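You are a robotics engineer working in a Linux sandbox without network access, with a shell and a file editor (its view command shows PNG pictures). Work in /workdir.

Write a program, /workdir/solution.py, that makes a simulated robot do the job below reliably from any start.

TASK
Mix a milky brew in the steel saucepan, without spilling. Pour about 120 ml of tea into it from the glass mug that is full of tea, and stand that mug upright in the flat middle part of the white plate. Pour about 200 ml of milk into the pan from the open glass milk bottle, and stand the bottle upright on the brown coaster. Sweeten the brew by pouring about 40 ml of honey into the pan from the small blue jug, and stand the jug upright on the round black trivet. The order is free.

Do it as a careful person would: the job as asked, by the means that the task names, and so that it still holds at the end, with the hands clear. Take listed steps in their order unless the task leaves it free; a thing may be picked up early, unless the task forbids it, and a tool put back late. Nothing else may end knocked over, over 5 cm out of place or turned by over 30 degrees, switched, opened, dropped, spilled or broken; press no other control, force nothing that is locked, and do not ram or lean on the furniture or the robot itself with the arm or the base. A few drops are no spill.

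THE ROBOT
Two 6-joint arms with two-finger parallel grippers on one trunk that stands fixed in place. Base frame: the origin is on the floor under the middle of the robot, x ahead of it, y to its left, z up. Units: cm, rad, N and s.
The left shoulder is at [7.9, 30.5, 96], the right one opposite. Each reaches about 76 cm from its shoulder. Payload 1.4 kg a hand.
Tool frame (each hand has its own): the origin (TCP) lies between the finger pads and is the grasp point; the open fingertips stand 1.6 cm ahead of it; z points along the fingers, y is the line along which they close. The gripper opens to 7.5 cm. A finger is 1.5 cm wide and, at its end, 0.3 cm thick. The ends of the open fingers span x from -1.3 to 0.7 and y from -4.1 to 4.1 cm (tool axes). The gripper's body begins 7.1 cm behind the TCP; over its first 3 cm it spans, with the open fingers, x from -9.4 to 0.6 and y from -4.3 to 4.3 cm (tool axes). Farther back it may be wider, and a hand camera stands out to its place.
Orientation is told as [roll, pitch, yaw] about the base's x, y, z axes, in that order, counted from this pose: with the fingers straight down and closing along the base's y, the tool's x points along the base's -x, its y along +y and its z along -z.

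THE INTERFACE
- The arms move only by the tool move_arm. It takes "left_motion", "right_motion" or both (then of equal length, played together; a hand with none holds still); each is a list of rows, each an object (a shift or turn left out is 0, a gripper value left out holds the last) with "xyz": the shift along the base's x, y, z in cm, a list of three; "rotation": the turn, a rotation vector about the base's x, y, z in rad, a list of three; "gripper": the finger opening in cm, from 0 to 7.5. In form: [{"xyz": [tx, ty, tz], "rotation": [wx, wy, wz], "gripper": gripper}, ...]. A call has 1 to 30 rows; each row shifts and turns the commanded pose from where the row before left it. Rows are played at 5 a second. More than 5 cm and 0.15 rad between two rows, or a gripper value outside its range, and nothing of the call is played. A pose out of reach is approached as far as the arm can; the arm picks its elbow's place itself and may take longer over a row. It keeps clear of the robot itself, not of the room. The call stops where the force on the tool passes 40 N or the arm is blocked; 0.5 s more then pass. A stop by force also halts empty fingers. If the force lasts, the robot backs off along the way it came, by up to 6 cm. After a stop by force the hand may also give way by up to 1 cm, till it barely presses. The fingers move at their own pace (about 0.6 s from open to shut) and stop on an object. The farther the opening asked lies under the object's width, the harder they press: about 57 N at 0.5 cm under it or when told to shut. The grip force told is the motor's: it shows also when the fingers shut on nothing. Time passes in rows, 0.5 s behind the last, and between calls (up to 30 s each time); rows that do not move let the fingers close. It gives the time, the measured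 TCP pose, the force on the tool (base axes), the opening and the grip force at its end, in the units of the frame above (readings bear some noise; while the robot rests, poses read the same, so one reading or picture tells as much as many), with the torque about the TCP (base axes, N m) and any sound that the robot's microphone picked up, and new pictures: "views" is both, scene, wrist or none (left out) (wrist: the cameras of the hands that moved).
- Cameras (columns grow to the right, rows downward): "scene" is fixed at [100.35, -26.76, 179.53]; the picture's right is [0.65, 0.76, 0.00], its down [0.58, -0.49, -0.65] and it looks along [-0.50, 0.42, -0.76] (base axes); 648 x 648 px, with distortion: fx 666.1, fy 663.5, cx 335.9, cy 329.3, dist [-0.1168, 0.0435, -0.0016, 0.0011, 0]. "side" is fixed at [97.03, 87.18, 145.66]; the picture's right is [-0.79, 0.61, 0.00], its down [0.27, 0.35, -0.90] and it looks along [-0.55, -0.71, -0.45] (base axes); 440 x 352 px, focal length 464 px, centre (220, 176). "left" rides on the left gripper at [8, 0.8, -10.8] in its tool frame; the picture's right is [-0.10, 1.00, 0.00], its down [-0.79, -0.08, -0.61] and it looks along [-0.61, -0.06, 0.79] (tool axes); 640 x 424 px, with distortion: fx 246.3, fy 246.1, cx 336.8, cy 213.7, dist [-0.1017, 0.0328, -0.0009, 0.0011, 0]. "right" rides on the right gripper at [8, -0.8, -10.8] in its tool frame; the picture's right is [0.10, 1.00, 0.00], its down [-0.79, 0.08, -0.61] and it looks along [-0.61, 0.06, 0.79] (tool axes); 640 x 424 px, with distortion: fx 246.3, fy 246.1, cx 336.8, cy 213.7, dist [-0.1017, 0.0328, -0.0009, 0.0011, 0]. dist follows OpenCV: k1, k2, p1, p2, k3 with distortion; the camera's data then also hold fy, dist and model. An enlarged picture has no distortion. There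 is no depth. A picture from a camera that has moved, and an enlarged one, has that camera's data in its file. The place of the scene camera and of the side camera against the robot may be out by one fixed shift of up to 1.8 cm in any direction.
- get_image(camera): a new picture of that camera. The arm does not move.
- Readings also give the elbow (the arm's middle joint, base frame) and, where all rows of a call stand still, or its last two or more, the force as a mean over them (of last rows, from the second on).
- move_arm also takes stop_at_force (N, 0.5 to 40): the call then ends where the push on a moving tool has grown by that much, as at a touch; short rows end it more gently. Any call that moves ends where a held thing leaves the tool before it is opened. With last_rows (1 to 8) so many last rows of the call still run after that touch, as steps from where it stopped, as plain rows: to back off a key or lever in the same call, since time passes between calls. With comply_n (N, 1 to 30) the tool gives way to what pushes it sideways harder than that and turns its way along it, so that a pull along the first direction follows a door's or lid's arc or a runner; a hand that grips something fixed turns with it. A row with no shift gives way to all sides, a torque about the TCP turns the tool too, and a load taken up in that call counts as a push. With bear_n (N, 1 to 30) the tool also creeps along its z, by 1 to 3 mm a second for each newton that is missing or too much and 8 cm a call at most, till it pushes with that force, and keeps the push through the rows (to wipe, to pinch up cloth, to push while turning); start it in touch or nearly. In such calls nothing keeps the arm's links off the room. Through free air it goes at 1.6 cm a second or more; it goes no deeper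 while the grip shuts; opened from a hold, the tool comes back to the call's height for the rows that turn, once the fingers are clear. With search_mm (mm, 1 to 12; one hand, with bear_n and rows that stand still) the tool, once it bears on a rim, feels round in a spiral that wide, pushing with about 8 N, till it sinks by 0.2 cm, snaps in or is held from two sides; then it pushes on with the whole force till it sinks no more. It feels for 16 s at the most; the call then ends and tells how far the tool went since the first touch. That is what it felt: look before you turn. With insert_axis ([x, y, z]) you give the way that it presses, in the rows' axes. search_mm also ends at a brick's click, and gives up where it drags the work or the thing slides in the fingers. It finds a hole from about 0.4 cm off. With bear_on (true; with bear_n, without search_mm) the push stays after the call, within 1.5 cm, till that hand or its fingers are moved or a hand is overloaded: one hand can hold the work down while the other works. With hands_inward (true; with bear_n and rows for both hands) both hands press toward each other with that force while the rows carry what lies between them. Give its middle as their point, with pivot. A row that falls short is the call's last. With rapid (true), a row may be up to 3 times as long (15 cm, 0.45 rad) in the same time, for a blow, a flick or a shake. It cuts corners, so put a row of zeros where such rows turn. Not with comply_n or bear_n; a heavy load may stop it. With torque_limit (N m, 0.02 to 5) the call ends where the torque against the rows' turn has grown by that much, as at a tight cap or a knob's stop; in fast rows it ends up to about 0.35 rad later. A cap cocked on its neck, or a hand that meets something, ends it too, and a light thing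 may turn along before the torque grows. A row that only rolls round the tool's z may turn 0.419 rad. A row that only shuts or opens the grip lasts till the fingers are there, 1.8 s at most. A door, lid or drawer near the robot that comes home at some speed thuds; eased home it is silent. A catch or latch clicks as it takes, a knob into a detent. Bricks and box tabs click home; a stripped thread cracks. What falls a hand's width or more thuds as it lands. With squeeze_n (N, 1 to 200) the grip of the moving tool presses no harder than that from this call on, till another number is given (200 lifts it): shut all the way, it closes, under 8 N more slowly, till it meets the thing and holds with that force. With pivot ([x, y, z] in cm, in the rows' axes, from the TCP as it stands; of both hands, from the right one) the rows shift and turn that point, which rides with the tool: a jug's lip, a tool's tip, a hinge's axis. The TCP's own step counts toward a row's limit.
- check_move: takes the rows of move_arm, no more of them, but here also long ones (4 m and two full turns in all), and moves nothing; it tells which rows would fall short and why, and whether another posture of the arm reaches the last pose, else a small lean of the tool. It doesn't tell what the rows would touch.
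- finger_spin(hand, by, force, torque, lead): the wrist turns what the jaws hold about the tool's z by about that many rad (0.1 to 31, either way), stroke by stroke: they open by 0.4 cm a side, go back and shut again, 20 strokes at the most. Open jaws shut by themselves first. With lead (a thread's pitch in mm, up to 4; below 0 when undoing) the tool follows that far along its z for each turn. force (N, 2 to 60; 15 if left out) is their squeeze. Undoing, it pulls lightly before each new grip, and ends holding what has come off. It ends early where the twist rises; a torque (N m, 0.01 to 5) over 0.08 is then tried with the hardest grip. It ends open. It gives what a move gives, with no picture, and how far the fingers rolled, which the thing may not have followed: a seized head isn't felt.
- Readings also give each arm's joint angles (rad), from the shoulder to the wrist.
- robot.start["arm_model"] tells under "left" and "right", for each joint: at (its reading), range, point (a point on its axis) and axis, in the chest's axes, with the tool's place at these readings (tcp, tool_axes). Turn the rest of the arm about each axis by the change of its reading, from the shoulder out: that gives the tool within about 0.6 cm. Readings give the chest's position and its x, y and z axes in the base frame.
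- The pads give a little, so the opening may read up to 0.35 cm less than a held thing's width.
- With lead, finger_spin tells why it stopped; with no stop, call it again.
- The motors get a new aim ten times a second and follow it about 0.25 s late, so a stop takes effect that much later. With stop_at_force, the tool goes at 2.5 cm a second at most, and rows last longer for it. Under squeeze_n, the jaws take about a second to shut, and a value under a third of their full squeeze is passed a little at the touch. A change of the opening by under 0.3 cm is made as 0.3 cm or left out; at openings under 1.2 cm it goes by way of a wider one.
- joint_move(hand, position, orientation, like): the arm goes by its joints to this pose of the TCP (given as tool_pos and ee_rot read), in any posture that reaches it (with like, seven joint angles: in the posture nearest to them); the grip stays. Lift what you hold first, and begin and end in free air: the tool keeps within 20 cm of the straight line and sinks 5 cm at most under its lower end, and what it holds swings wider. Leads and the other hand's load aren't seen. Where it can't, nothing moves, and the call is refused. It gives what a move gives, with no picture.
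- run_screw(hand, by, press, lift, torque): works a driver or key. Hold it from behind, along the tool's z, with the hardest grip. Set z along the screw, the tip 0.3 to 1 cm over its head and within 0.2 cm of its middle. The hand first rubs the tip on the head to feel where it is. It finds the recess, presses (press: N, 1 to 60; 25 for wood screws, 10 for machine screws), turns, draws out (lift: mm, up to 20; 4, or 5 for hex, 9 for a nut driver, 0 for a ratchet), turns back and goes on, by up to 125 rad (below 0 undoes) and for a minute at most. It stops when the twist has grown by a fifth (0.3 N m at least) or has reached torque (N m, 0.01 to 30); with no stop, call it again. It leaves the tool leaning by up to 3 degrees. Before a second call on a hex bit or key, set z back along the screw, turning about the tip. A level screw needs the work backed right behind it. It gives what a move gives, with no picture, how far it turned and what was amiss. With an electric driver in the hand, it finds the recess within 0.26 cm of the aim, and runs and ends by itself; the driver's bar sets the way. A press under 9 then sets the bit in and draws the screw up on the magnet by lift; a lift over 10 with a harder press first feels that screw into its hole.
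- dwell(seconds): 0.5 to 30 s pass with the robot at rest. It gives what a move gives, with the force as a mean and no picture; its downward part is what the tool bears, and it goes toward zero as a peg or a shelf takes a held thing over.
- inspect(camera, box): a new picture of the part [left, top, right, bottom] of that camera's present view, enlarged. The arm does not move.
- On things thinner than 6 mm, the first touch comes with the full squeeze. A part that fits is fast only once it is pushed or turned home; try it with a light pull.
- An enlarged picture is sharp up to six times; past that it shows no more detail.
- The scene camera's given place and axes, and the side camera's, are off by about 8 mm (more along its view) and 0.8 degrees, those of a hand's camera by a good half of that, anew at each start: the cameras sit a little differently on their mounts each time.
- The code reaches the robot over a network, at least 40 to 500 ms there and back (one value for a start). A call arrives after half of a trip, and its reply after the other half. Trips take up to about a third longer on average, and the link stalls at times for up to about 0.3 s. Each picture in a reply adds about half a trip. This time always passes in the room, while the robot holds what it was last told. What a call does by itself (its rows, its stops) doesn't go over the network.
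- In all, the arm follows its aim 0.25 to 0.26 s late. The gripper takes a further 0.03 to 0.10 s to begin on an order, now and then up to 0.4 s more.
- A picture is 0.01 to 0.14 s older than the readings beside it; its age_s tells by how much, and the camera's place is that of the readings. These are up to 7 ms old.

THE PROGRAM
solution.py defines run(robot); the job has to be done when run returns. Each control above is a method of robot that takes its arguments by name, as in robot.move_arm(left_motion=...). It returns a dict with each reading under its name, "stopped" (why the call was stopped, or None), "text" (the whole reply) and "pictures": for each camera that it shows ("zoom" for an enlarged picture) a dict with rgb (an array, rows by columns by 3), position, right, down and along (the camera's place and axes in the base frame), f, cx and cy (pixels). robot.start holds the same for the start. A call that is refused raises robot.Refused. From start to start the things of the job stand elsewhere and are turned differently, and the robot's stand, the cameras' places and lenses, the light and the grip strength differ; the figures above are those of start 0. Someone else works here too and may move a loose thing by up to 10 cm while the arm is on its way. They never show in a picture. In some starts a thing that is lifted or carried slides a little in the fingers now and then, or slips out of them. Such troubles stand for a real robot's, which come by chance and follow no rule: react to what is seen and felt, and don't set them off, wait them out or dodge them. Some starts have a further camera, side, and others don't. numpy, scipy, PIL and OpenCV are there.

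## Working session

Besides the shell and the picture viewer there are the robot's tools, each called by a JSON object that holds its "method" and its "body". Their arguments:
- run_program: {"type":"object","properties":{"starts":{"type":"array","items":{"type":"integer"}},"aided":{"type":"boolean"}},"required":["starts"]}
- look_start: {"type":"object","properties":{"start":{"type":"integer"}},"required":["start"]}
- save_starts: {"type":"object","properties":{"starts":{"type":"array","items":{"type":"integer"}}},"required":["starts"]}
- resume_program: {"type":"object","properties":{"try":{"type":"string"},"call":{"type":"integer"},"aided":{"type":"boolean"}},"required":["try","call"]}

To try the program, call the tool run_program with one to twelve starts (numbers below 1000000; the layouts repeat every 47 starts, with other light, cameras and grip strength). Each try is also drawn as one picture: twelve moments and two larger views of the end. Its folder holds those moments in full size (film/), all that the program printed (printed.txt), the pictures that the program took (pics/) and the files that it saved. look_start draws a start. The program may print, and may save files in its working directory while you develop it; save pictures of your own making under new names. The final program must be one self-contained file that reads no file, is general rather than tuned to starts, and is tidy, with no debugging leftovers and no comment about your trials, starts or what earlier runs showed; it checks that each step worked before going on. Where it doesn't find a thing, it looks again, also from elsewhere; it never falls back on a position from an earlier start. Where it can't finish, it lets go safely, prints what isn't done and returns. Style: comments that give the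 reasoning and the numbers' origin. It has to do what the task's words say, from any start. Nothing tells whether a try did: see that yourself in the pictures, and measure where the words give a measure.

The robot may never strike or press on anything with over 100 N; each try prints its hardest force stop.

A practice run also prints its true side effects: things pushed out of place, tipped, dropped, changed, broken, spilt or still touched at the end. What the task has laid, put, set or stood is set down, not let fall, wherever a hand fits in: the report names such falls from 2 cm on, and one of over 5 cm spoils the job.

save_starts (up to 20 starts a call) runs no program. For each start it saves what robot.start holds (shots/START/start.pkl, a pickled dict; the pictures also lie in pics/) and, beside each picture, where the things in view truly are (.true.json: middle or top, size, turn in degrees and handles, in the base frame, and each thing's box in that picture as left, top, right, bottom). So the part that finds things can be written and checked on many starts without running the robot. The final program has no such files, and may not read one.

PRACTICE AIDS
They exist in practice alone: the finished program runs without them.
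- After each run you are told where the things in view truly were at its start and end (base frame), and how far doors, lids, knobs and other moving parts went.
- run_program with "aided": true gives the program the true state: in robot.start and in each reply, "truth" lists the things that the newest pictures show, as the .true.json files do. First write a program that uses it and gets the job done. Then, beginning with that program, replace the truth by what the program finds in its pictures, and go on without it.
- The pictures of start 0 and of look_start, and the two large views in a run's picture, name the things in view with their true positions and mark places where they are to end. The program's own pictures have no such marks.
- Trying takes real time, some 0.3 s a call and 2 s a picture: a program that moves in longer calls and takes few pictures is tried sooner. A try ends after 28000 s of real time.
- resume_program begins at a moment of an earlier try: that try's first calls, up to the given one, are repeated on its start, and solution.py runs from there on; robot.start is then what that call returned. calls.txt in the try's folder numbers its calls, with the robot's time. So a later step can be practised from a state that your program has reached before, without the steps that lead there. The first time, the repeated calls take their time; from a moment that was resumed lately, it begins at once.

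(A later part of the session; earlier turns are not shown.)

```bash
cd /workdir/src; wc -l *.py; cat g_cook.py
```

```text
   108 a_head.py
   146 b_arm.py
   268 c_shapes.py
   425 d_vision.py
    73 d_x.py
   336 e_plan.py
   356 f_robot.py
   485 g_cook.py
  2197 total


# ---------------------------------------------------------------- the job

CLOSE_SURE = 0.4  # SURE for a hand's camera at close range, where glass shows few edges
ERRANDS = 16      # in all; seven do when nothing goes wrong
TROUBLES = 12     # after so many it gives up
LOOKOUTS = (-8 * DEG, -24 * DEG, 10 * DEG)  # swings of the arm, one after the other if a thing isn't found


class Cook:
    def __init__(self, robot):
        self.arms = {hand: Arm(robot, hand) for hand in SIDE}
        self.eyes = Eyes(robot, self.arms)
        self.things = self.eyes.things
        self.first_places = {}
        self.full, self.left = {}, {}  # what each vessel held before its pour, and holds now, ml
        self.honey_top = None          # the tilt that pours the right amount of honey
        self.poured = set()
        self.failures = []  # grasps that went wrong
        self.errand = None
        self.origin = self.stand = None  # where its vessel was taken, and where it is taken or put now
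        self.setbacks = 0                # since it was taken
        self.loose = 0.0                 # the opening at which it has slid too far

    # ------------------------------------------------------------ getting about

    def fold(self, arm):
        """Takes the arm from its first pose to behind the worktop's edge. The fingers may stand
        close to the things, so they first go straight back at their own height."""
        out = hanging(arm.hand, SIDE[arm.hand] * azimuth_of(arm.pose.p - shoulder(arm.hand))).p
        arm.go(chain(Pose(np.r_[out[:2], arm.pose.p[2]], arm.pose.R), Pose(out, arm.pose.R)))
        arm.go(sweep(arm.hand, arm.aim, hanging(arm.hand, PARKED)))

    def travel(self, arm, end, watch=True):
        """Goes to that pose, and checks after each leg that no one has moved anything."""
        if self.is_parked(arm):
            arm.go(sweep(arm.hand, arm.aim, lookout(arm.hand)))
        mover = arm.mover()
        legs, safe = mover.route(arm.aim, end, self.things, max(0.6 - 0.25 * self.setbacks, 0.1))
        print("travel", mover.dev, len(legs))  # DEV
        if watch and not safe:
            raise Trouble(f"the {arm.hand} arm finds no clear way")
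        for leg in legs:
            opening = arm.opening
            arm.go(leg, 2.4 if arm.vessel is None else 1.6)
            if watch and arm.vessel and abs(arm.opening - opening) > 0.25:
                raise Trouble(f"the {arm.vessel} has slid in the fingers")
            moved = watch and self.eyes.refresh()
            if moved:
                raise Trouble(f"not where it was: {', '.join(moved)}")

    @staticmethod
    def is_parked(arm):
        return np.linalg.norm(arm.aim.p - hanging(arm.hand, PARKED).p) < 8

    def park(self, arm):
        if not self.is_parked(arm):
            self.travel(arm, lookout(arm.hand), watch=False)
            arm.go(sweep(arm.hand, arm.aim, hanging(arm.hand, PARKED)))

    def survey(self):
        """Completes the map, and brings it and all cameras into line with the arms' readings."""
        eyes = self.eyes
        for swing in LOOKOUTS:
            anywhere = swing != LOOKOUTS[0]
            eyes.search_missing("scene", anywhere)
            for arm in self.arms.values():
                arm.go(sweep(arm.hand, arm.aim, lookout(arm.hand, swing)))
            shifts = [shift for shift in map(eyes.calibrate_hand, self.arms.values()) if shift is not None]
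            if shifts:
                eyes.shift_map(-np.mean(shifts, 0) * [1, 1, 0])
            eyes.calibrate_side()
            for camera in eyes.fixed + list(SIDE):
                eyes.search_missing(camera, anywhere)
            for name in self.things:
                if not SHAPES[name].flat and name not in eyes.settled:
                    eyes.face(name, ["scene", *SIDE])
            for arm in self.arms.values():
                self.park(arm)
            if not eyes.missing():
                break
        self.first_places = {**self.things, **self.first_places}

    # ------------------------------------------------------------ taking

    def aim_at(self, arm, name):
        """Finds the vessel from where the hand will come at it. It stands upright where the map has
        it, so what the hand's camera sees otherwise is the error of the arm's reading."""
        shape, pose, tilt = SHAPES[name], self.things[name], 0.05
        if shape.glass:  # its faint outline tells the lean poorly; the room behind it mostly does better
            twist, tilt = plumb(self.eyes.wide(arm.hand)), 0.03
            print("plumb", None if twist is None else turn_vector(twist) / DEG)  # DEV
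            if twist is not None:
                arm.mend(twist, np.zeros(3))
                tilt = 0.005
        view = self.eyes.close(arm.hand, name, pose, 2.5)
        found, sure = locate(view, shape, pose, 2.5, 0.005 if shape.labels else tilt)
        if shape.labels:
            found, sure = by_labels(view, shape, faced(view, shape, found), 2.0, 15 * DEG, tilt)
        keep("aim", view, name, found, sure=sure)  # DEV
        print("aim", found.p - pose.p, found.R[:2, 2] / DEG, wrap(azimuth_of(found.R[:, 0]) - azimuth_of(pose.R[:, 0])) / DEG, round(sure, 2))  # DEV
        if sure < CLOSE_SURE:
            raise Trouble(f"the {arm.hand} hand doesn't see the {name} before it")
        twist = turn(np.cross(found.R[:, 2], UP))
        arm.mend(twist, pose.p - arm.pose.p - twist @ (found.p - arm.pose.p))
        if name != "mug":  # whose clear handle shows better from above
            self.things[name] = upright(pose.p, azimuth_of(found.R[:, 0]))
            if shape.spout and np.linalg.norm(turn_vector(self.things[name].R @ pose.R.T)) > 8 * DEG:
                raise Trouble(f"the {name} is turned otherwise than it seemed")

    def home_in(self, arm, name):
        """The same from nearer by, for the shift alone."""
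        shape, pose = SHAPES[name], self.things[name]
        view = self.eyes.close(arm.hand, name, pose, 0.8)
        if shape.labels:
            found, sure = by_labels(view, shape, pose, 0.8, 6 * DEG, 0.005)
        else:
            found, sure = follow(view, shape, pose, grid(*[span(0.6, 0.1)] * 3), [0.3] * 3 + [0.01, 0.01, 0.05])
        keep("home", view, name, found, sure=sure)  # DEV
        print("home", found.p - pose.p, found.R[:2, 2] / DEG, round(sure, 2))  # DEV
        if sure < CLOSE_SURE:
            raise Trouble(f"the {arm.hand} hand has lost sight of the {name}")
        arm.mend(np.eye(3), middle_of(shape, pose) - middle_of(shape, found))

    def take(self, grasp):
        arm, name, shape = self.arms[grasp.hand], grasp.vessel, SHAPES[grasp.vessel]
        self.eyes.settled.discard(name)
        stand = best_stand(grasp, self.things[name], self.things, [JOBS[name].mat])
        self.stand, self.origin, self.setbacks = stand, stand.pose, 0
        goal = grasp.mover().tool_for(stand.pose)
        above = goal.shifted(stand.rise * UP)
        away = slides(above, stand.way).at(0).p - above.p
        self.travel(arm, above.shifted(away))
        arm.settle(0.4)
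        self.aim_at(arm, name)
        stops = [(above.shifted(share * away), 0.2) for share in (0.8, 0.4, 0.0)]
        stops += [(goal.shifted(share * stand.rise * UP), 0.12) for share in (0.8, 0.4, 0.0) if stand.rise]
        for stop, within in stops:
            arm.go(stop, 1.0, keep_trim=True)
            arm.settle(within)
            self.home_in(arm, name)
        arm.go(goal, 1.0, keep_trim=True)
        arm.settle()
        self.shut_on(arm, grasp)
        arm.weight = JOBS[name].weight(self.left.get(name))
        arm.go(arm.aim, 0.8)
        arm.go(slides(arm.aim, stand.lift).at(slice(None, None, -1)), 0.8)
        self.see_hold(arm)

    def shut_on(self, arm, grasp):
        """Shuts the fingers. Their opening tells whether they hold the vessel where they should."""
        name, shape = grasp.vessel, SHAPES[grasp.vessel]
        arm.grip(0)
        print("shut", name, arm.opening)  # DEV
        low, high, forward, up = grasp.grip.amiss or (0, 0, 0, 0)
        if low < arm.opening < high:
            arm.grip(OPEN)
            arm.go(arm.aim.shifted(forward * heading(azimuth_of(arm.aim.R[:, 2])) + up * UP), 0.5, keep_trim=True)
            arm.settle(0.1, 2)
            arm.grip(0)
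            print("shut again", name, arm.opening)  # DEV
        self.loose = min(grasp.grip.loose, arm.opening - 0.1)
        if abs(arm.opening - grasp.grip.width) > 0.7:
            raise Trouble(f"the fingers shut to {arm.opening} cm on the {name}")
        hold = arm.pose.inverse() @ self.things.pop(name)
        axis = hold.p + grasp.grip.height * hold.R[:, 2]
        arm.vessel, arm.hold = name, hold.shifted(-axis * [0, 1, 0])  # the pads have centred it
        arm.centre = arm.hold.carry(shape.centre[None])[0]
        self.hold0 = arm.hold  # DEV
        self.see_hold(arm)

    def see_hold(self, arm):
        """Takes note of how the vessel has slid in the fingers. Gives the picture."""
        name, shape, view = arm.vessel, SHAPES[arm.vessel], self.eyes.wide(arm.hand, arm.vessel)
        arm.hold = self.errand.grasp.grip.mended(arm.hold, arm.opening)
        hold = self.hold0  # DEV
        if shape.labels:
            found, sure = by_labels(view, shape, arm.load(), 1.5, 10 * DEG, 0.025)
            arm.hold = arm.pose.inverse() @ found if sure > CLOSE_SURE else arm.hold
            print("hold", name, arm.hold.p - hold.p, turn_vector(arm.hold.R @ hold.R.T) / DEG, round(sure, 2), arm.opening)  # DEV
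        elif shape.glass:
            arm.hold = arm.hold.shifted(-slid_down(view, shape, arm.load()) * arm.hold.R[:, 2])
            print("hold", name, round((hold.p - arm.hold.p) @ hold.R[:, 2], 2), np.round(slid_down.dev, 2), arm.opening)  # DEV
        else:
            arm.hold = swung(view, shape, arm.pose, arm.hold)
            print("hold", name, arm.hold.p - hold.p, turn_vector(arm.hold.R @ hold.R.T) / DEG, np.round(swung.dev, 2), arm.opening)  # DEV
        arm.centre = arm.hold.carry(shape.centre[None])[0]
        keep("hold", view, name, arm.load(), w=arm.opening, tool=tuple(arm.pose), t=arm.time)  # DEV
        return view

    def sight_load(self, arm):
        """Mends the arm's reading under its load. The room behind a glass vessel tells the hand's lean.
        Each fixed camera tells the vessel's place across its line of sight, to 0.4 cm; the reading
        itself is good to 2 cm, and to 0.6 cm in height."""
        name, shape, aim = arm.vessel, SHAPES[arm.vessel], arm.aim
        view = self.see_hold(arm)
        twist = plumb(self.eyes.screened(view, None)) if shape.glass else None
        print("plumb held", None if twist is None else turn_vector(twist) / DEG)  # DEV
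        if twist is not None:
            arm.mend(twist, np.zeros(3))
        load = arm.load()
        middle, weights, pull = middle_of(shape, load), np.diag(np.array([2.0, 2.0, 0.6]) ** -2), np.zeros(3)
        for camera in self.eyes.fixed:
            if shown(self.eyes.expected(camera, name), shape, load) > 0.4:
                view = self.eyes.close(camera, name, load, 3)
                found, sure = pinpoint(view, shape, load, 2.0, 0.04)
                keep("load " + camera, view, arm.vessel, found, sure=sure, load=tuple(load))  # DEV
                print("load", camera, middle_of(shape, found) - middle, found.R[:2, 2] / DEG, load.R[:2, 2] / DEG, round(sure, 2))  # DEV
                if sure > SURE - 0.1:
                    sight = unit(middle - view.eye)
                    across = (np.eye(3) - np.outer(sight, sight)) / 0.4 ** 2
                    weights, pull = weights + across, pull + across @ (middle_of(shape, found) - middle)
        print("load shift", np.linalg.solve(weights, pull))  # DEV
        arm.mend(np.eye(3), np.linalg.solve(weights, pull))
        arm.go(aim, 0.8, keep_trim=True)

    # ------------------------------------------------------------ pouring

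    def pour(self, arm):
        name = arm.vessel
        self.see_hold(arm)
        pour = plan_pour(self.errand.grasp._replace(hold=arm.hold), self.things)
        print("pour", name, round(pour.worth, 2))  # DEV
        if pour.worth < -1:
            self.take_back()
            raise Trouble(f"held like this, the {name} can't be tilted over the pan")
        self.check_hold(arm, pour)
        self.travel(arm, arm.mover().tool_for(pour.vessel_at(pour.tilts[0])))
        arm.settle(0.4)
        self.sight_load(arm)
        try:
            (self.pour_by_level if SHAPES[name].glass else self.pour_honey)(arm, pour)
        except Trouble:
            if arm.vessel:
                self.lean(arm, pour, np.arccos(min(arm.load().R[2, 2], 1)), pour.tilts[0])
            raise
        self.poured.add(name)

    def check_hold(self, arm, pour):
        """Makes sure that the pour can go on with the vessel as it now sits in the fingers."""
        if arm.opening < self.loose or self.errand.grasp._replace(hold=arm.hold).slid() > 2.2:
            self.take_back()
            raise Trouble(f"the {arm.vessel} has slid too far in the fingers, and is to be taken anew")
        mover = arm.mover()
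        if mover.clearance(mover.tool_for(pour.vessel_at(pour.tilts)), self.things) < min(pour.worth, 0) - 1.5:
            raise Trouble(f"the {arm.vessel} has swung in the fingers, and needs another way of pouring")

    def take_back(self):
        """Changes the errand: the vessel is to go back to where it came from."""
        self.errand = self.errand._replace(pours=False, rest_at=self.origin)

    def lean(self, arm, pour, start, end):
        """Tilts the vessel at leisure, within the range in which nothing runs out."""
        arm.go(arm.mover().tool_for(pour.vessel_at(np.linspace(start, end, 9))), 1.8)
        arm.settle(0.4, 3)

    def tip(self, arm, pour, tilts, volume):
        """Tilts the vessel to each of `tilts`, one a row, while it empties down to `volume`."""
        path = arm.mover().tool_for(pour.vessel_at(np.asarray(tilts)))
        weights = np.linspace(arm.weight, JOBS[arm.vessel].weight(volume), len(tilts))
        arm.aim, arm.weight = path.at(-1), weights[-1]
        arm.step_through(arm.commands_for(path, weights))

    def gauge(self, arm, expected, doubt):
        """What the upright vessel holds, ml, given what it should hold and how doubtful that is."""
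        arm.wait(1.0)
        view = self.see_hold(arm)
        volume = liquid_volume(view, SHAPES[arm.vessel], arm.load(), expected, doubt)
        keep("gauge", view, arm.vessel, arm.load(), expected=expected, doubt=doubt, volume=volume)  # DEV
        print("gauge", arm.vessel, round(expected), volume and round(volume), np.round(liquid_volume.dev, 2))  # DEV
        return volume

    def pour_by_level(self, arm, pour):
        """Pours in portions. The vessel's shape tells the tilt that leaves a given amount in it, but
        the hand's true tilt is some degrees off, and a degree is 7 ml of tea or 16 ml of milk. So a
        little over half is poured first, and the level after it tells how far off the tilt is."""
        name, shape, job = arm.vessel, SHAPES[arm.vessel], JOBS[arm.vessel]
        tilts = np.arange(110, 30, -0.5) * DEG
        stays = shape.retained(tilts)
        ready, rate, bias = {"mug": (42, 1.5, 1.5), "bottle": (70, 0.8, 4.0)}[name] * np.array(DEG)
        held = self.left.get(name, job.usual)
        self.left[name] = self.gauge(arm, held, 0.25 * job.millilitres if name in self.full else 0.05 * job.usual) or held
        goal = self.full.setdefault(name, self.left[name]) - job.millilitres
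        for _ in range(4):
            held = self.left[name]
            if held - goal < 0.08 * job.millilitres:
                break
            expected = held - 0.6 * job.millilitres if held - goal > 0.8 * job.millilitres else goal
            top = min(np.interp(expected, stays, tilts) + bias, (job.steepest + 8) * DEG)
            self.check_hold(arm, pour)
            self.lean(arm, pour, pour.tilts[0], ready)
            self.left[name] = expected
            # A brisk tilt makes a stream that leaves the lip instead of running down the wall.
            self.tip(arm, pour, np.r_[np.linspace(ready, top - 10 * rate, 4)[1:], top - rate * np.arange(10)[::-1], top, top], expected)
            print("top", name, round(top / DEG, 1), "read", round(np.arccos(arm.load().R[2, 2]) / DEG, 1))  # DEV
            self.tip(arm, pour, top - np.array([4, 11, 18, 25, 30, 33]) * DEG, expected)
            self.lean(arm, pour, top - 33 * DEG, pour.tilts[0])
            self.left[name] = self.gauge(arm, expected, 0.25 * job.millilitres) or expected
            arm.weight = job.weight(self.left[name])
            bias = top - np.interp(self.left[name], stays, tilts) + 2 * DEG * (held - self.left[name] < 5)
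        say(name, round(self.full[name]), "->", round(self.full[name] - self.left[name]), "bias", round(bias / DEG, 1), end="; ")  # DEV

    def tilt_till_honey_shows(self, arm, pour):
        """Tilts the jug in steps of 2 degrees. Gives the tilt at which honey first filled 0.3 square cm
        of the spout, and the tilt reached. The first two pictures tell what shows without honey."""
        tilts, areas = np.arange(53, 74, 2) * DEG, []
        self.lean(arm, pour, pour.tilts[0], tilts[0] - 2 * DEG)
        for tilt in tilts:
            self.tip(arm, pour, [tilt] * 3, JOBS["jug"].usual)
            areas.append(amber_area(self.see_hold(arm), arm.load()))
            print("amber", round(tilt / DEG), round(np.arccos(arm.load().R[2, 2]) / DEG, 1), round(areas[-1], 2))  # DEV
            enough = max(areas[:2]) + 0.3
            if areas[-1] > enough:
                return np.interp(enough, areas[-2:], [tilt - 2 * DEG, tilt]), tilt
        return tilts[-1], tilts[-1]

    def pour_honey(self, arm, pour):
        """The jug hides its level, so it is tilted until honey shows in its spout. The first 2 degrees
        beyond that bring the honey over the lip, and each further one pours 2.5 ml."""
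        name, job = arm.vessel, JOBS[arm.vessel]
        self.check_hold(arm, pour)
        if self.honey_top is None:
            onset, start = self.tilt_till_honey_shows(arm, pour)
            self.honey_top = onset + (2 + job.millilitres / 2.5) * DEG
        else:
            start = job.dry * DEG
            self.lean(arm, pour, pour.tilts[0], start)
        top, self.left[name] = self.honey_top, job.usual - job.millilitres
        self.tip(arm, pour, np.linspace(start, top, 10)[1:], job.usual - job.millilitres / 2)
        for _ in range(2):
            arm.wait(1.5)
            self.see_hold(arm)
            self.tip(arm, pour, [top] * 3, self.left[name])
        print("top jug", round(top / DEG, 1), "read", round(np.arccos(arm.load().R[2, 2]) / DEG, 1))  # DEV
        say("jug top", round(top / DEG, 1), end="; ")  # DEV
        self.tip(arm, pour, top - np.arange(1, 7) * 4 * DEG, self.left[name])
        arm.wait(2.0)  # the last thread of honey breaks off
        self.lean(arm, pour, top - 24 * DEG, pour.tilts[0])

    # ------------------------------------------------------------ putting down

    def put(self, arm):
        name, job, rest_at = arm.vessel, JOBS[arm.vessel], self.errand.rest_at
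        self.see_hold(arm)
        grasp = self.errand.grasp._replace(hold=arm.hold)
        self.stand = stand = plan_on_mat(grasp, self.things) if rest_at is None else best_stand(grasp, rest_at, self.things)
        print("put", name, stand.pose.p, round(stand.worth, 2))  # DEV
        self.travel(arm, slides(grasp.mover().tool_for(stand.pose), stand.lift).at(0))
        arm.settle(0.4)
        self.sight_load(arm)
        goal = arm.mover().tool_for(stand.pose)
        arm.go(chain(slides(goal, stand.lift).at(slice(1, -1)), goal.shifted(0.8 * UP)), 0.8)
        arm.settle(0.25)
        # The hand stops making up for the weight as it sinks, so whatever is below takes it over.
        path, weights = line(arm.aim, goal.shifted(-0.7 * UP), 10), np.linspace(1.3, 0, 10).clip(0, 1) * arm.weight
        arm.aim, arm.weight = path.at(-1), 0.0
        arm.step_through(arm.commands_for(path, weights))
        load = arm.load()
        print("down", load.p - stand.pose.p, load.R[:2, 2] / DEG, round(arm.borne(), 1))  # DEV
        # A vessel that has slid down in the fingers touches early, and one that has slid up late.
        if not -1.5 < load.p[2] - stand.pose.p[2] < 2.0 + 0.5 * self.setbacks:
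            arm.weight = job.weight(self.left.get(name))
            raise Trouble(f"the {name} came down {load.p[2] - stand.pose.p[2]:.1f} cm off the height of its place")
        arm.go(arm.pose, 0.5)
        self.things[name] = upright(np.r_[load.p[:2], stand.pose.p[2]], azimuth_of(load.R[:, 0]))
        arm.vessel = None
        self.withdraw(arm)
        self.eyes.confirm(name)
        if self.on_mat(name):
            self.eyes.settled.add(name)

    def withdraw(self, arm):
        """Opens the hand, draws it off the way that was planned for this grip, and parks the arm."""
        arm.weight = 0.0
        arm.grip(OPEN)
        above = arm.aim.shifted(self.stand.rise * UP)
        arm.go(slides(above, self.stand.way).at(slice(None, None, -1)), 1.0)
        self.park(arm)

    # ------------------------------------------------------------ the course of the job

    def on_mat(self, name):
        job = JOBS[name]
        return (name in self.things and job.mat in self.things
                and np.hypot(*(self.things[name].p - self.things[job.mat].p)[:2]) < job.leeway + 2.0)

    def unfinished(self):
        return [name for name in JOBS if name not in self.poured or not self.on_mat(name)]

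    def preference(self, grasp):
        """What counts for a grasp besides room: that it hasn't failed, and shows the liquid's level."""
        failed = sum(other.hand == grasp.hand and np.allclose(other.hold.R, grasp.hold.R) for other in self.failures)
        bare = np.mean(~SHAPES[grasp.vessel].labelled(azimuth_of(grasp.eye()) + span(55 * DEG, 5 * DEG), 5.0, 0.3))
        return -0.3 * failed - (0.0 if grasp.vessel in self.poured else 4 * max(0.2 - bare, 0))

    def choose(self):
        """The next errand: in the order of JOBS, unless a vessel is hemmed in and another isn't."""
        # The strip of worktop that the jug first stands in is bare, and so are the vessels' first places.
        spots = [pose.p * [1, 1, 0] + COUNTER * UP for name, pose in self.first_places.items() if name in JOBS]
        errands = []
        for name in self.unfinished():
            if not {name, "pan", JOBS[name].mat} & set(self.eyes.missing()):
                strip = self.first_places.get("jug", self.things[name]).p + grid([0], span(24, 6), [0])
                errands.append(plan_errand(name, self.things, name not in self.poured, np.vstack([strip, *spots]), self.preference))
                e = errands[-1]  # DEV
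                print("errand", name, round(e.worth, 2), e.grasp.hand, e.grasp.grip.height, e.pours, e.rest_at and e.rest_at.p)  # DEV
                if errands[-1].tightest() > -0.3:
                    break
        return max((errand for errand in errands if errand.tightest() > -0.9), key=Errand.tightest, default=None)

    def holder(self):
        return next((arm for arm in self.arms.values() if arm.vessel), None)

    def recover(self):
        """After trouble, a vessel that is still held stays so, but after the third setback, or if
        something isn't found again, it is to go back. Empty hands draw off, and the map is made anew."""
        if self.holder():
            self.setbacks += 1
            for camera in self.eyes.fixed:
                self.eyes.search_missing(camera)
            if self.setbacks > 2 or self.eyes.missed:
                self.take_back()
            return
        name = None
        if self.errand:
            arm, name = self.arms[self.errand.grasp.hand], self.errand.grasp.vessel
            if arm.lost:  # it is looked for below where it was
                load, arm.lost = arm.lost[1], None
                self.things[name] = upright(np.r_[load.p[:2], self.eyes.height_at(name, load.p)], azimuth_of(load.R[:, 0]))
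            self.failures.append(self.errand.grasp)
            if arm.opening < OPEN - 0.3 or (name in self.things and np.hypot(*(self.things[name].p - arm.pose.p)[:2]) < 6):
                self.withdraw(arm)
        for arm in self.arms.values():
            if self.eyes.missing() and not self.is_parked(arm):
                arm.go(arm.aim.shifted(max(lookout(arm.hand).p[2] - arm.aim.p[2], 0) * UP))  # above whatever is lost
            self.park(arm)
        if name in self.things:
            self.eyes.confirm(name)
        self.eyes.refresh()
        self.survey()

    def run_errand(self):
        """Carries on with the vessel in hand, or takes the next. Tells whether there was one."""
        arm = self.holder()
        if arm is None:
            self.eyes.refresh()
            if self.eyes.missed:
                self.survey()
            self.errand = self.choose()
            if self.errand is None:
                return False
            arm = self.arms[self.errand.grasp.hand]
            self.take(self.errand.grasp)
        if self.errand.pours and arm.vessel not in self.poured:
            self.pour(arm)
        self.put(arm)
        return True

    def begin(self):
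        for arm in self.arms.values():
            self.fold(arm)
        self.survey()

    def work(self):
        prepare, errands, troubles = self.begin, 0, 0
        while (errands < ERRANDS and troubles < TROUBLES) or (self.holder() and troubles < TROUBLES + 4):
            if troubles >= TROUBLES:
                self.take_back()
            try:
                if prepare:
                    prepare()
                prepare = None
                if not self.run_errand():
                    break
                errands += 1
            except Trouble as trouble:
                say("Trouble:", trouble)  # DEV
                prepare, troubles = self.recover, troubles + 1
        for name in self.unfinished():
            say("Not done:", name)  # DEV


def run(robot):
    Cook(robot).work()
```

```bash
cd /workdir/src; cat f_robot.py
```

```text
# ---------------------------------------------------------------- driving the arms

EMPTY = 4.8   # fingers that have shut farther than this have lost their grip on any of the vessels
LEVER = 17.0  # a turn of the hand counts as the way of a point this far from its axis, cm


def gap_between(a, b):
    """The shift and the turn (a rotation vector) that lead from pose `a` to pose `b`."""
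    return b.p - a.p, turn_vector(b.R @ np.swapaxes(a.R, -1, -2))


class Arm:
    """One arm. Its joints are soft: a full bottle pulls the hand down by 6 cm. So each joint is
    commanded beyond its aim, by what the load will bend it and by a trim for its friction.
    `reading` and `command` are in the robot's terms; `pose` and `aim` are mended by what the
    hand's camera has shown of the reading's error."""

    def __init__(self, robot, hand):
        self.robot, self.hand = robot, hand
        self.offset, self.skew = np.zeros(3), np.eye(3)  # that error: base frame, tool frame
        self.read(robot.start)
        self.aim = self.command = self.pose
        self.vessel = self.hold = self.lost = None  # `lost`: a vessel that slipped out, and its last pose
        self.weight, self.centre = 0.0, np.zeros(3)  # the load that the command allows for (N, tool frame)
        self.trim = np.zeros((2, 3))  # a shift and a turn

    def read(self, reply):
        axes = Rotation.from_euler("xyz", reply[f"{self.hand}_ee_rot"]).as_matrix() @ np.diag([-1.0, 1.0, -1.0])
        self.reading = Pose(np.array(reply[f"{self.hand}_tool_pos"], float), axes)
        self.opening = reply[f"{self.hand}_grip_width"]
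        self.time = reply["time_s"]  # DEV

    @property
    def pose(self):
        return Pose(self.reading.p + self.offset, self.reading.R @ self.skew)

    def mend(self, twist, shift):
        """Takes note that the hand is truly turned by `twist` and shifted by `shift` from its pose."""
        own = turn(turn_vector(twist) @ self.pose.R)
        self.offset, self.skew = self.offset + shift, self.skew @ own
        self.aim = Pose(self.aim.p + shift, self.aim.R @ own)

    def mover(self):
        return Mover(self.hand, self.vessel, self.hold, self.opening)

    def load(self):
        """The held vessel's pose."""
        return self.pose @ self.hold

    def angles(self, tool):
        return joint_angles(self.hand, Pose(tool.p - self.offset, tool.R @ self.skew.T))

    def commands_for(self, path, weights):
        path = Pose(path.p + self.trim[0], turn(self.trim[1]) @ path.R)
        angles = self.angles(path) - np.asarray(weights)[..., None] * sag(self.hand, path, self.centre)
        place = tool_pose(self.hand, angles).p
        for _ in range(5):  # at the wrist's limit, the hand's place goes before its lean
            angles[..., 3] -= 0.4 * (angles[..., 3] - angles[..., 3].clip(*0.99 * LIMITS[:, 3]))
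            angles = joint_angles(self.hand, Pose(place, tool_pose(self.hand, angles).R))
        angles[..., 2] = np.maximum(angles[..., 2], FOREARM_BEND + 0.1)  # the elbow never quite straight
        return tool_pose(self.hand, np.clip(angles, LIMITS[0] + 0.005, LIMITS[1] - 0.005))

    def start_afresh(self):
        """Takes the command to be what holds the hand where it is."""
        self.trim = np.zeros((2, 3))
        self.command = self.commands_for(self.pose, self.weight)

    def play(self, rows):
        try:
            reply = self.robot.move_arm(**{f"{self.hand}_motion": rows})
        except self.robot.Refused as refusal:
            raise Trouble(f"the {self.hand} arm refused a move: {refusal}") from None
        self.read(reply)
        stopped = reply["stopped"] or ""
        if self.vessel and (self.opening < EMPTY or "left the tool" in stopped):
            self.lost, self.vessel, self.weight = (self.vessel, self.load()), None, 0.0
        if stopped or "out of reach" in reply["text"]:  # either way the robot has cut the command short
            self.start_afresh()
        if stopped or self.lost:
            self.aim = self.pose
            raise Trouble(f"the {self.lost[0]} slipped out of the {self.hand} hand" if self.lost else stopped)

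    def step_through(self, commands):
        """Plays one row for each of the commands. The robot rounds rows, so that is done here
        already, and each row makes up for the rounding of the last.
        The robot takes itself for blocked if a call ends some 7 cm from its command. Friction holds a
        quarter of the load, so where the arm gives over 4.4 cm, the command is let down by that share."""
        rows, commands = [], chain(commands)
        last = commands.at(-1)
        eased = tool_pose(self.hand, joint_angles(self.hand, last) + self.weight / 4 * sag(self.hand, last, self.centre))
        if np.linalg.norm(eased.p - last.p) > 4.4 / 4:
            commands = chain(commands, last, eased)
        for command in zip(*commands):
            shift, twist = gap_between(self.command, Pose(*command))
            shift *= min(1, 4.9 / (np.linalg.norm(shift) + 1e-9))
            twist *= min(1, 0.148 / (np.linalg.norm(twist) + 1e-9))
            shift, twist = shift.round(2), twist.round(4)
            rows.append({"xyz": shift.tolist(), "rotation": twist.tolist()})
            self.command = Pose(self.command.p + shift, turn(twist) @ self.command.R)
        self.play(rows)

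    def drive(self, commands, pace):
        """Takes the command along a path at up to `pace` cm a row, easing in and out of each call."""
        path = chain(self.command, commands)
        shifts, turns = gap_between(path.at(slice(-1)), path.at(slice(1, None)))
        steps = np.maximum(np.linalg.norm(shifts, axis=1), LEVER * np.linalg.norm(turns, axis=1)) + 1e-6
        run = np.r_[0, np.cumsum(steps)]
        axes_at = Slerp(run, Rotation.from_matrix(path.R))
        stops = np.linspace(0, run[-1], int(run[-1] / (24 * pace)) + 2)
        for begin, end in zip(stops, stops[1:]):
            count = int((end - begin) / pace) + 4
            speeds = np.minimum(np.minimum(np.arange(count), np.arange(count)[::-1]) + 0.5, 3)
            at = np.minimum(begin + (end - begin) * np.cumsum(speeds) / speeds.sum(), run[-1])
            self.step_through(Pose(np.stack([np.interp(at, run, column) for column in path.p.T], -1),
                                   axes_at(at).as_matrix()))

    def go(self, path, pace=2.4, keep_trim=False):
        """Moves the hand along a path of poses. The trim only holds for the last direction."""
        path = chain(path)
        self.aim, self.trim = path.at(-1), self.trim * keep_trim
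        self.drive(self.commands_for(path, self.weight), pace)

    def settle(self, within=0.2, tries=4):
        """Trims the command until the hand reads its aim. Friction takes up to 3.5 cm and 4.5 degrees."""
        for _ in range(tries):
            missing = np.array(gap_between(self.pose, self.aim))
            if (np.linalg.norm(missing, axis=1) * [1, LEVER / 1.5]).max() < within:
                return
            trim = self.trim + 0.9 * missing
            self.trim = trim / np.maximum(np.linalg.norm(trim, axis=1) / [4.5, 6 * DEG], 1)[:, None]
            self.go(self.aim, 1.0, keep_trim=True)
        missing = np.linalg.norm(self.aim.p - self.pose.p)
        if missing > 2.0:
            self.go(self.pose, 1.0)
            raise Trouble(f"the {self.hand} hand stays {missing:.1f} cm short of its aim")

    def borne(self):
        """The weight that bends the joints as they read now, give or take 0.7 N of friction."""
        give = sag(self.hand, self.pose, self.centre)
        return float(give @ (self.angles(self.pose) - joint_angles(self.hand, self.command)) / (give @ give))

    def grip(self, opening):
        self.play([{"gripper": float(opening)}, {}, {}, {}])

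    def wait(self, seconds):
        self.read(self.robot.dwell(seconds=seconds))


# ---------------------------------------------------------------- looking

SURE = 0.7  # from this verdict of judge on, a thing counts as found; bare worktop gets under 0.4


def thing_screens(name, pose):
    """Balls that hide what the thing hides."""
    balls = SHAPES[name].balls
    return placed(balls + [0, 0, 0, 1.0] * (balls[:, 3:] == 0), pose)


class Eyes:
    """Takes pictures, with the cameras' errors mended and what hides things marked, and keeps
    the map `things`: the pose of each thing that stands on the worktop."""

    def __init__(self, robot, arms):
        self.robot, self.arms, self.things = robot, arms, {}
        self.settled = set()  # vessels that have been seen on their mats
        self.missed = set()   # things that no longer show where the map has them
        self.first = dict(robot.start["pictures"])
        self.fixed = ["scene"]  # the fixed cameras that agree with the map
        self.mends = {name: upright(np.zeros(3)) for name in self.first}  # a hand's is in its tool frame
        self.whites = {name: worktop_tone(View(picture)) for name, picture in self.first.items() if name not in arms}
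        self.first_readings = {hand: arm.reading for hand, arm in arms.items()}

    def _view(self, camera, picture, about, reading=None):
        mend = self.mends[camera]
        if camera in self.arms:
            mend = self.arms[camera].pose @ mend @ (reading or self.arms[camera].reading).inverse()
        view = View(picture, mend)
        view.white = self.whites.get(camera, view.white)
        return self.screened(view, about)

    def screened(self, view, about):
        """The view with all that may hide the thing `about` marked."""
        screens = [arm_screens(hand, arm.pose, arm.opening) for hand, arm in self.arms.items()]
        solid = dict(self.things, **{arm.vessel: arm.load() for arm in self.arms.values() if arm.vessel})
        screens += [thing_screens(name, pose) for name, pose in solid.items() if name != about and not SHAPES[name].flat]
        screens, view = np.vstack(screens), copy.copy(view)
        # A camera can't be hidden by its own housing and stalk.
        view.screens = screens[np.linalg.norm(screens[:, :3] - view.eye, axis=1) > screens[:, 3] + 2.5]
        return view

    def expected(self, camera, about=None):
        """The camera as it stands now, without taking a picture: to tell what it would see."""
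        return self._view(camera, self.first[camera], about, self.first_readings.get(camera))

    def shows(self, camera, name):
        return shown(self.expected(camera, name), SHAPES[name], self.things[name])

    def wide(self, camera, about=None):
        return self._view(camera, self.robot.get_image(camera=camera)["pictures"][camera], about)

    def close(self, camera, name, pose, margin, turned=False):
        """An enlarged picture of the thing at that pose, however it is `turned`, with `margin` cm round it."""
        points = (pose @ upright(np.zeros(3), AZIMUTHS * turned)).carry(SHAPES[name].balls[:, :3]).reshape(-1, 3)
        points = (points + margin * np.vstack([np.eye(3), -np.eye(3)])[:, None]).reshape(-1, 3)
        reply = self.robot.inspect(camera=camera, box=self.expected(camera).box_round(points))
        return self._view(camera, reply["pictures"]["zoom"], name)

    def height_at(self, name, place):
        """The height at which the thing stands there: a vessel may stand on its mat."""
        job = JOBS.get(name)
        if job and job.mat in self.things and np.hypot(*(place - self.things[job.mat].p)[:2]) < SHAPES[job.mat].width:
            return COUNTER + job.seat
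        return COUNTER

    def verify(self, camera, name, guess, across):
        """The thing's pose by an enlarged picture, and how sure that is."""
        view, shape = self.close(camera, name, guess, across + 1, True), SHAPES[name]
        pose, sure = pinpoint(view, shape, guess, across, 0.015, turned=name != "mug")  # whose handle is too faint
        keep("verify " + camera, view, name, pose, sure=sure)  # DEV
        return stood(view, shape, pose, self.height_at(name, pose.p)), sure

    def search(self, view, camera, name, around=None):
        """Looks for the thing all over the worktop within reach, or up to 12 cm `around` a pose.
        The likeliest places in the wide picture are checked in enlarged ones. Gives its pose or None."""
        view, best = self.screened(view, name), (None, SURE)
        places = grid([40, 54, 68, 82], np.arange(-63, 78, 14), [COUNTER])
        if around is not None:
            places = grid([-6.5, 6.5], [-6.5, 6.5], [COUNTER]) + around.p * [1, 1, 0]
        tiles = [upright(place, 0.0 if around is None else azimuth_of(around.R[:, 0])) for place in places]
        others = without(self.things, name, *[job.mat for vessel, job in JOBS.items() if vessel == name],
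                         *[vessel for vessel, job in JOBS.items() if job.mat == name])
        for guess in candidates(view, SHAPES[name], tiles, grid(span(7, 0.5), span(7, 0.5), [0]), 0.3, 4, others):
            if shown(view, SHAPES[name], guess) > 0.4:
                best = max(best, self.verify(camera, name, guess, 1.5), key=lambda pair: pair[1])
            if best[1] > SURE + 0.2:
                break
        return best[0]

    def missing(self):
        """The things that stand out most come first, as each one found rules its place out."""
        held = [arm.vessel for arm in self.arms.values()]
        return [name for name in ("trivet", "plate", "pan", "jug", "bottle", "coaster", "mug")
                if name in self.missed or (name not in self.things and name not in held)]

    def search_missing(self, camera, anywhere=False):
        """A thing that has been moved is sought near its old place, unless it may be `anywhere`."""
        view = self.wide(camera) if self.missing() else None
        for name in self.missing():
            found = self.search(view, camera, name, None if anywhere else self.things.get(name))
            if found is not None:
                self.things[name] = found
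                self.missed.discard(name)

    def resected(self, view, tilt):
        """The turn and shift by which the view's camera is truly off, going by the things on the map."""
        seen = {}
        for name, pose in self.things.items():
            own = self.screened(view, name)
            if shown(own, SHAPES[name], pose) > 0.4:
                found, sure = locate(own, SHAPES[name], pose, 6, tilt)
                if sure > SURE:
                    seen[name] = found
        print("resect by", list(seen))  # DEV
        keep("resect", view, None, None, seen={n: tuple(p) for n, p in seen.items()}, things={n: tuple(p) for n, p in self.things.items()})  # DEV
        return resect(view, seen, self.things) if len(seen) >= 3 else None

    def calibrate_hand(self, arm):
        """Mends the camera's mount by the fingers and the hand's axes by the things. Gives the
        shift of the map against the arm's reading, or None if too few things are in view."""
        arm.mend(arm.reading.R @ arm.pose.R.T, -arm.offset)
        self.mends[arm.hand] = upright(np.zeros(3))
        picture = self.robot.get_image(camera=arm.hand)["pictures"][arm.hand]
        self.whites[arm.hand] = worktop_tone(self._view(arm.hand, picture, None))
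        self.mends[arm.hand] = mount_error(View(picture), arm.pose)
        view = self._view(arm.hand, picture, None)
        error = self.resected(view, 0.05)
        if error is None:
            return None
        twist, shift = error
        print("hand", arm.hand, turn_vector(twist) / DEG, shift, view.eye - arm.pose.p)  # DEV
        arm.mend(twist, shift + (np.eye(3) - twist) @ (view.eye - arm.pose.p))
        return shift

    def calibrate_side(self):
        if "side" in self.first and "side" not in self.fixed:
            view = self.wide("side")
            error = self.resected(view, 0.015)
            if error is not None:
                twist, shift = error
                self.mends["side"] = Pose(view.eye + shift - twist @ view.eye, twist)
                self.fixed.append("side")

    def shift_map(self, by):
        for name, pose in self.things.items():
            self.things[name] = pose.shifted(by)
        for camera in self.fixed:
            self.mends[camera] = self.mends[camera].shifted(by)
        for arm in self.arms.values():
            arm.mend(np.eye(3), by)

    def face(self, name, cameras):
        """Settles how the thing is turned. Glass may mislead one view, so the views' scores are summed."""
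        shape, pose = SHAPES[name], self.things[name]
        turns = all_round(shape)
        scores = np.zeros(len(turns))
        for camera in cameras:
            if self.shows(camera, name) > 0.4:
                view = self.close(camera, name, pose, 2.5, True)
                found, sure = locate(view, shape, pose, 1.5, 0.015)
                if sure > SURE - 0.15:
                    scores += turn_scores(view, shape, Pose(found.p, pose.R), turns)
        self.things[name] = pose @ upright(np.zeros(3), turns[scores.argmax()])

    def confirm(self, name):
        """Looks at where a vessel that was just put down truly stands."""
        for camera in self.fixed:
            if self.shows(camera, name) > 0.4:
                found, sure = self.verify(camera, name, self.things[name], 2.0)
                print("confirm", name, camera, found.p - self.things[name].p, wrap(azimuth_of(found.R[:, 0]) - azimuth_of(self.things[name].R[:, 0])) / DEG, round(sure, 2))  # DEV
                if sure > SURE - 0.15:
                    self.things[name] = found
                    return

    def refresh(self):
        """Checks the map against the fixed cameras. Gives the things that aren't where they were."""
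        views, changed = {}, []
        for name, pose in list(self.things.items()):
            shares = {camera: self.shows(camera, name) for camera in self.fixed}
            camera = next((camera for camera in shares if shares[camera] > 0.5), "scene")
            if shares[camera] < 0.35 or name in self.settled | self.missed:
                continue
            views[camera] = views.get(camera) or self.wide(camera)
            view = self.screened(views[camera], name)
            found, sure = follow(view, SHAPES[name], pose, grid(span(1, 0.1), span(1, 0.1), [0]),
                                 [0.2, 0.2, 0.01, 0.005, 0.005, 0.03], details=not SHAPES[name].glass)
            if sure > SURE and aside(view, found.p, pose.p) < 0.6:
                continue
            print("doubt", name, camera, round(sure, 2), found.p - pose.p, round(self.shows(camera, name), 2))  # DEV
            found, sure = self.verify(camera, name, pose, 1.5)
            if sure < SURE - 0.1:
                # A thing that is faintly there, or that an arm may hide, stays unless it shows somewhere else.
                found = self.search(view, camera, name, pose)
                view.screens = view.screens + [0, 0, 0, 2.5]
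                found = found or (pose if sure > 0.45 or shown(view, SHAPES[name], pose) < 0.6 else None)
            print("  found", found and (found.p - pose.p, round(wrap(azimuth_of(found.R[:, 0]) - azimuth_of(pose.R[:, 0])) / DEG)), round(sure, 2))  # DEV
            if found is None:
                self.missed.add(name)
            elif aside(view, found.p, pose.p) > 1.0 or (name == "pan" and found.R[:, 0] @ pose.R[:, 0] < np.cos(5 * DEG)):
                self.things[name] = found
            else:
                continue
            changed.append(name)
        return changed
```

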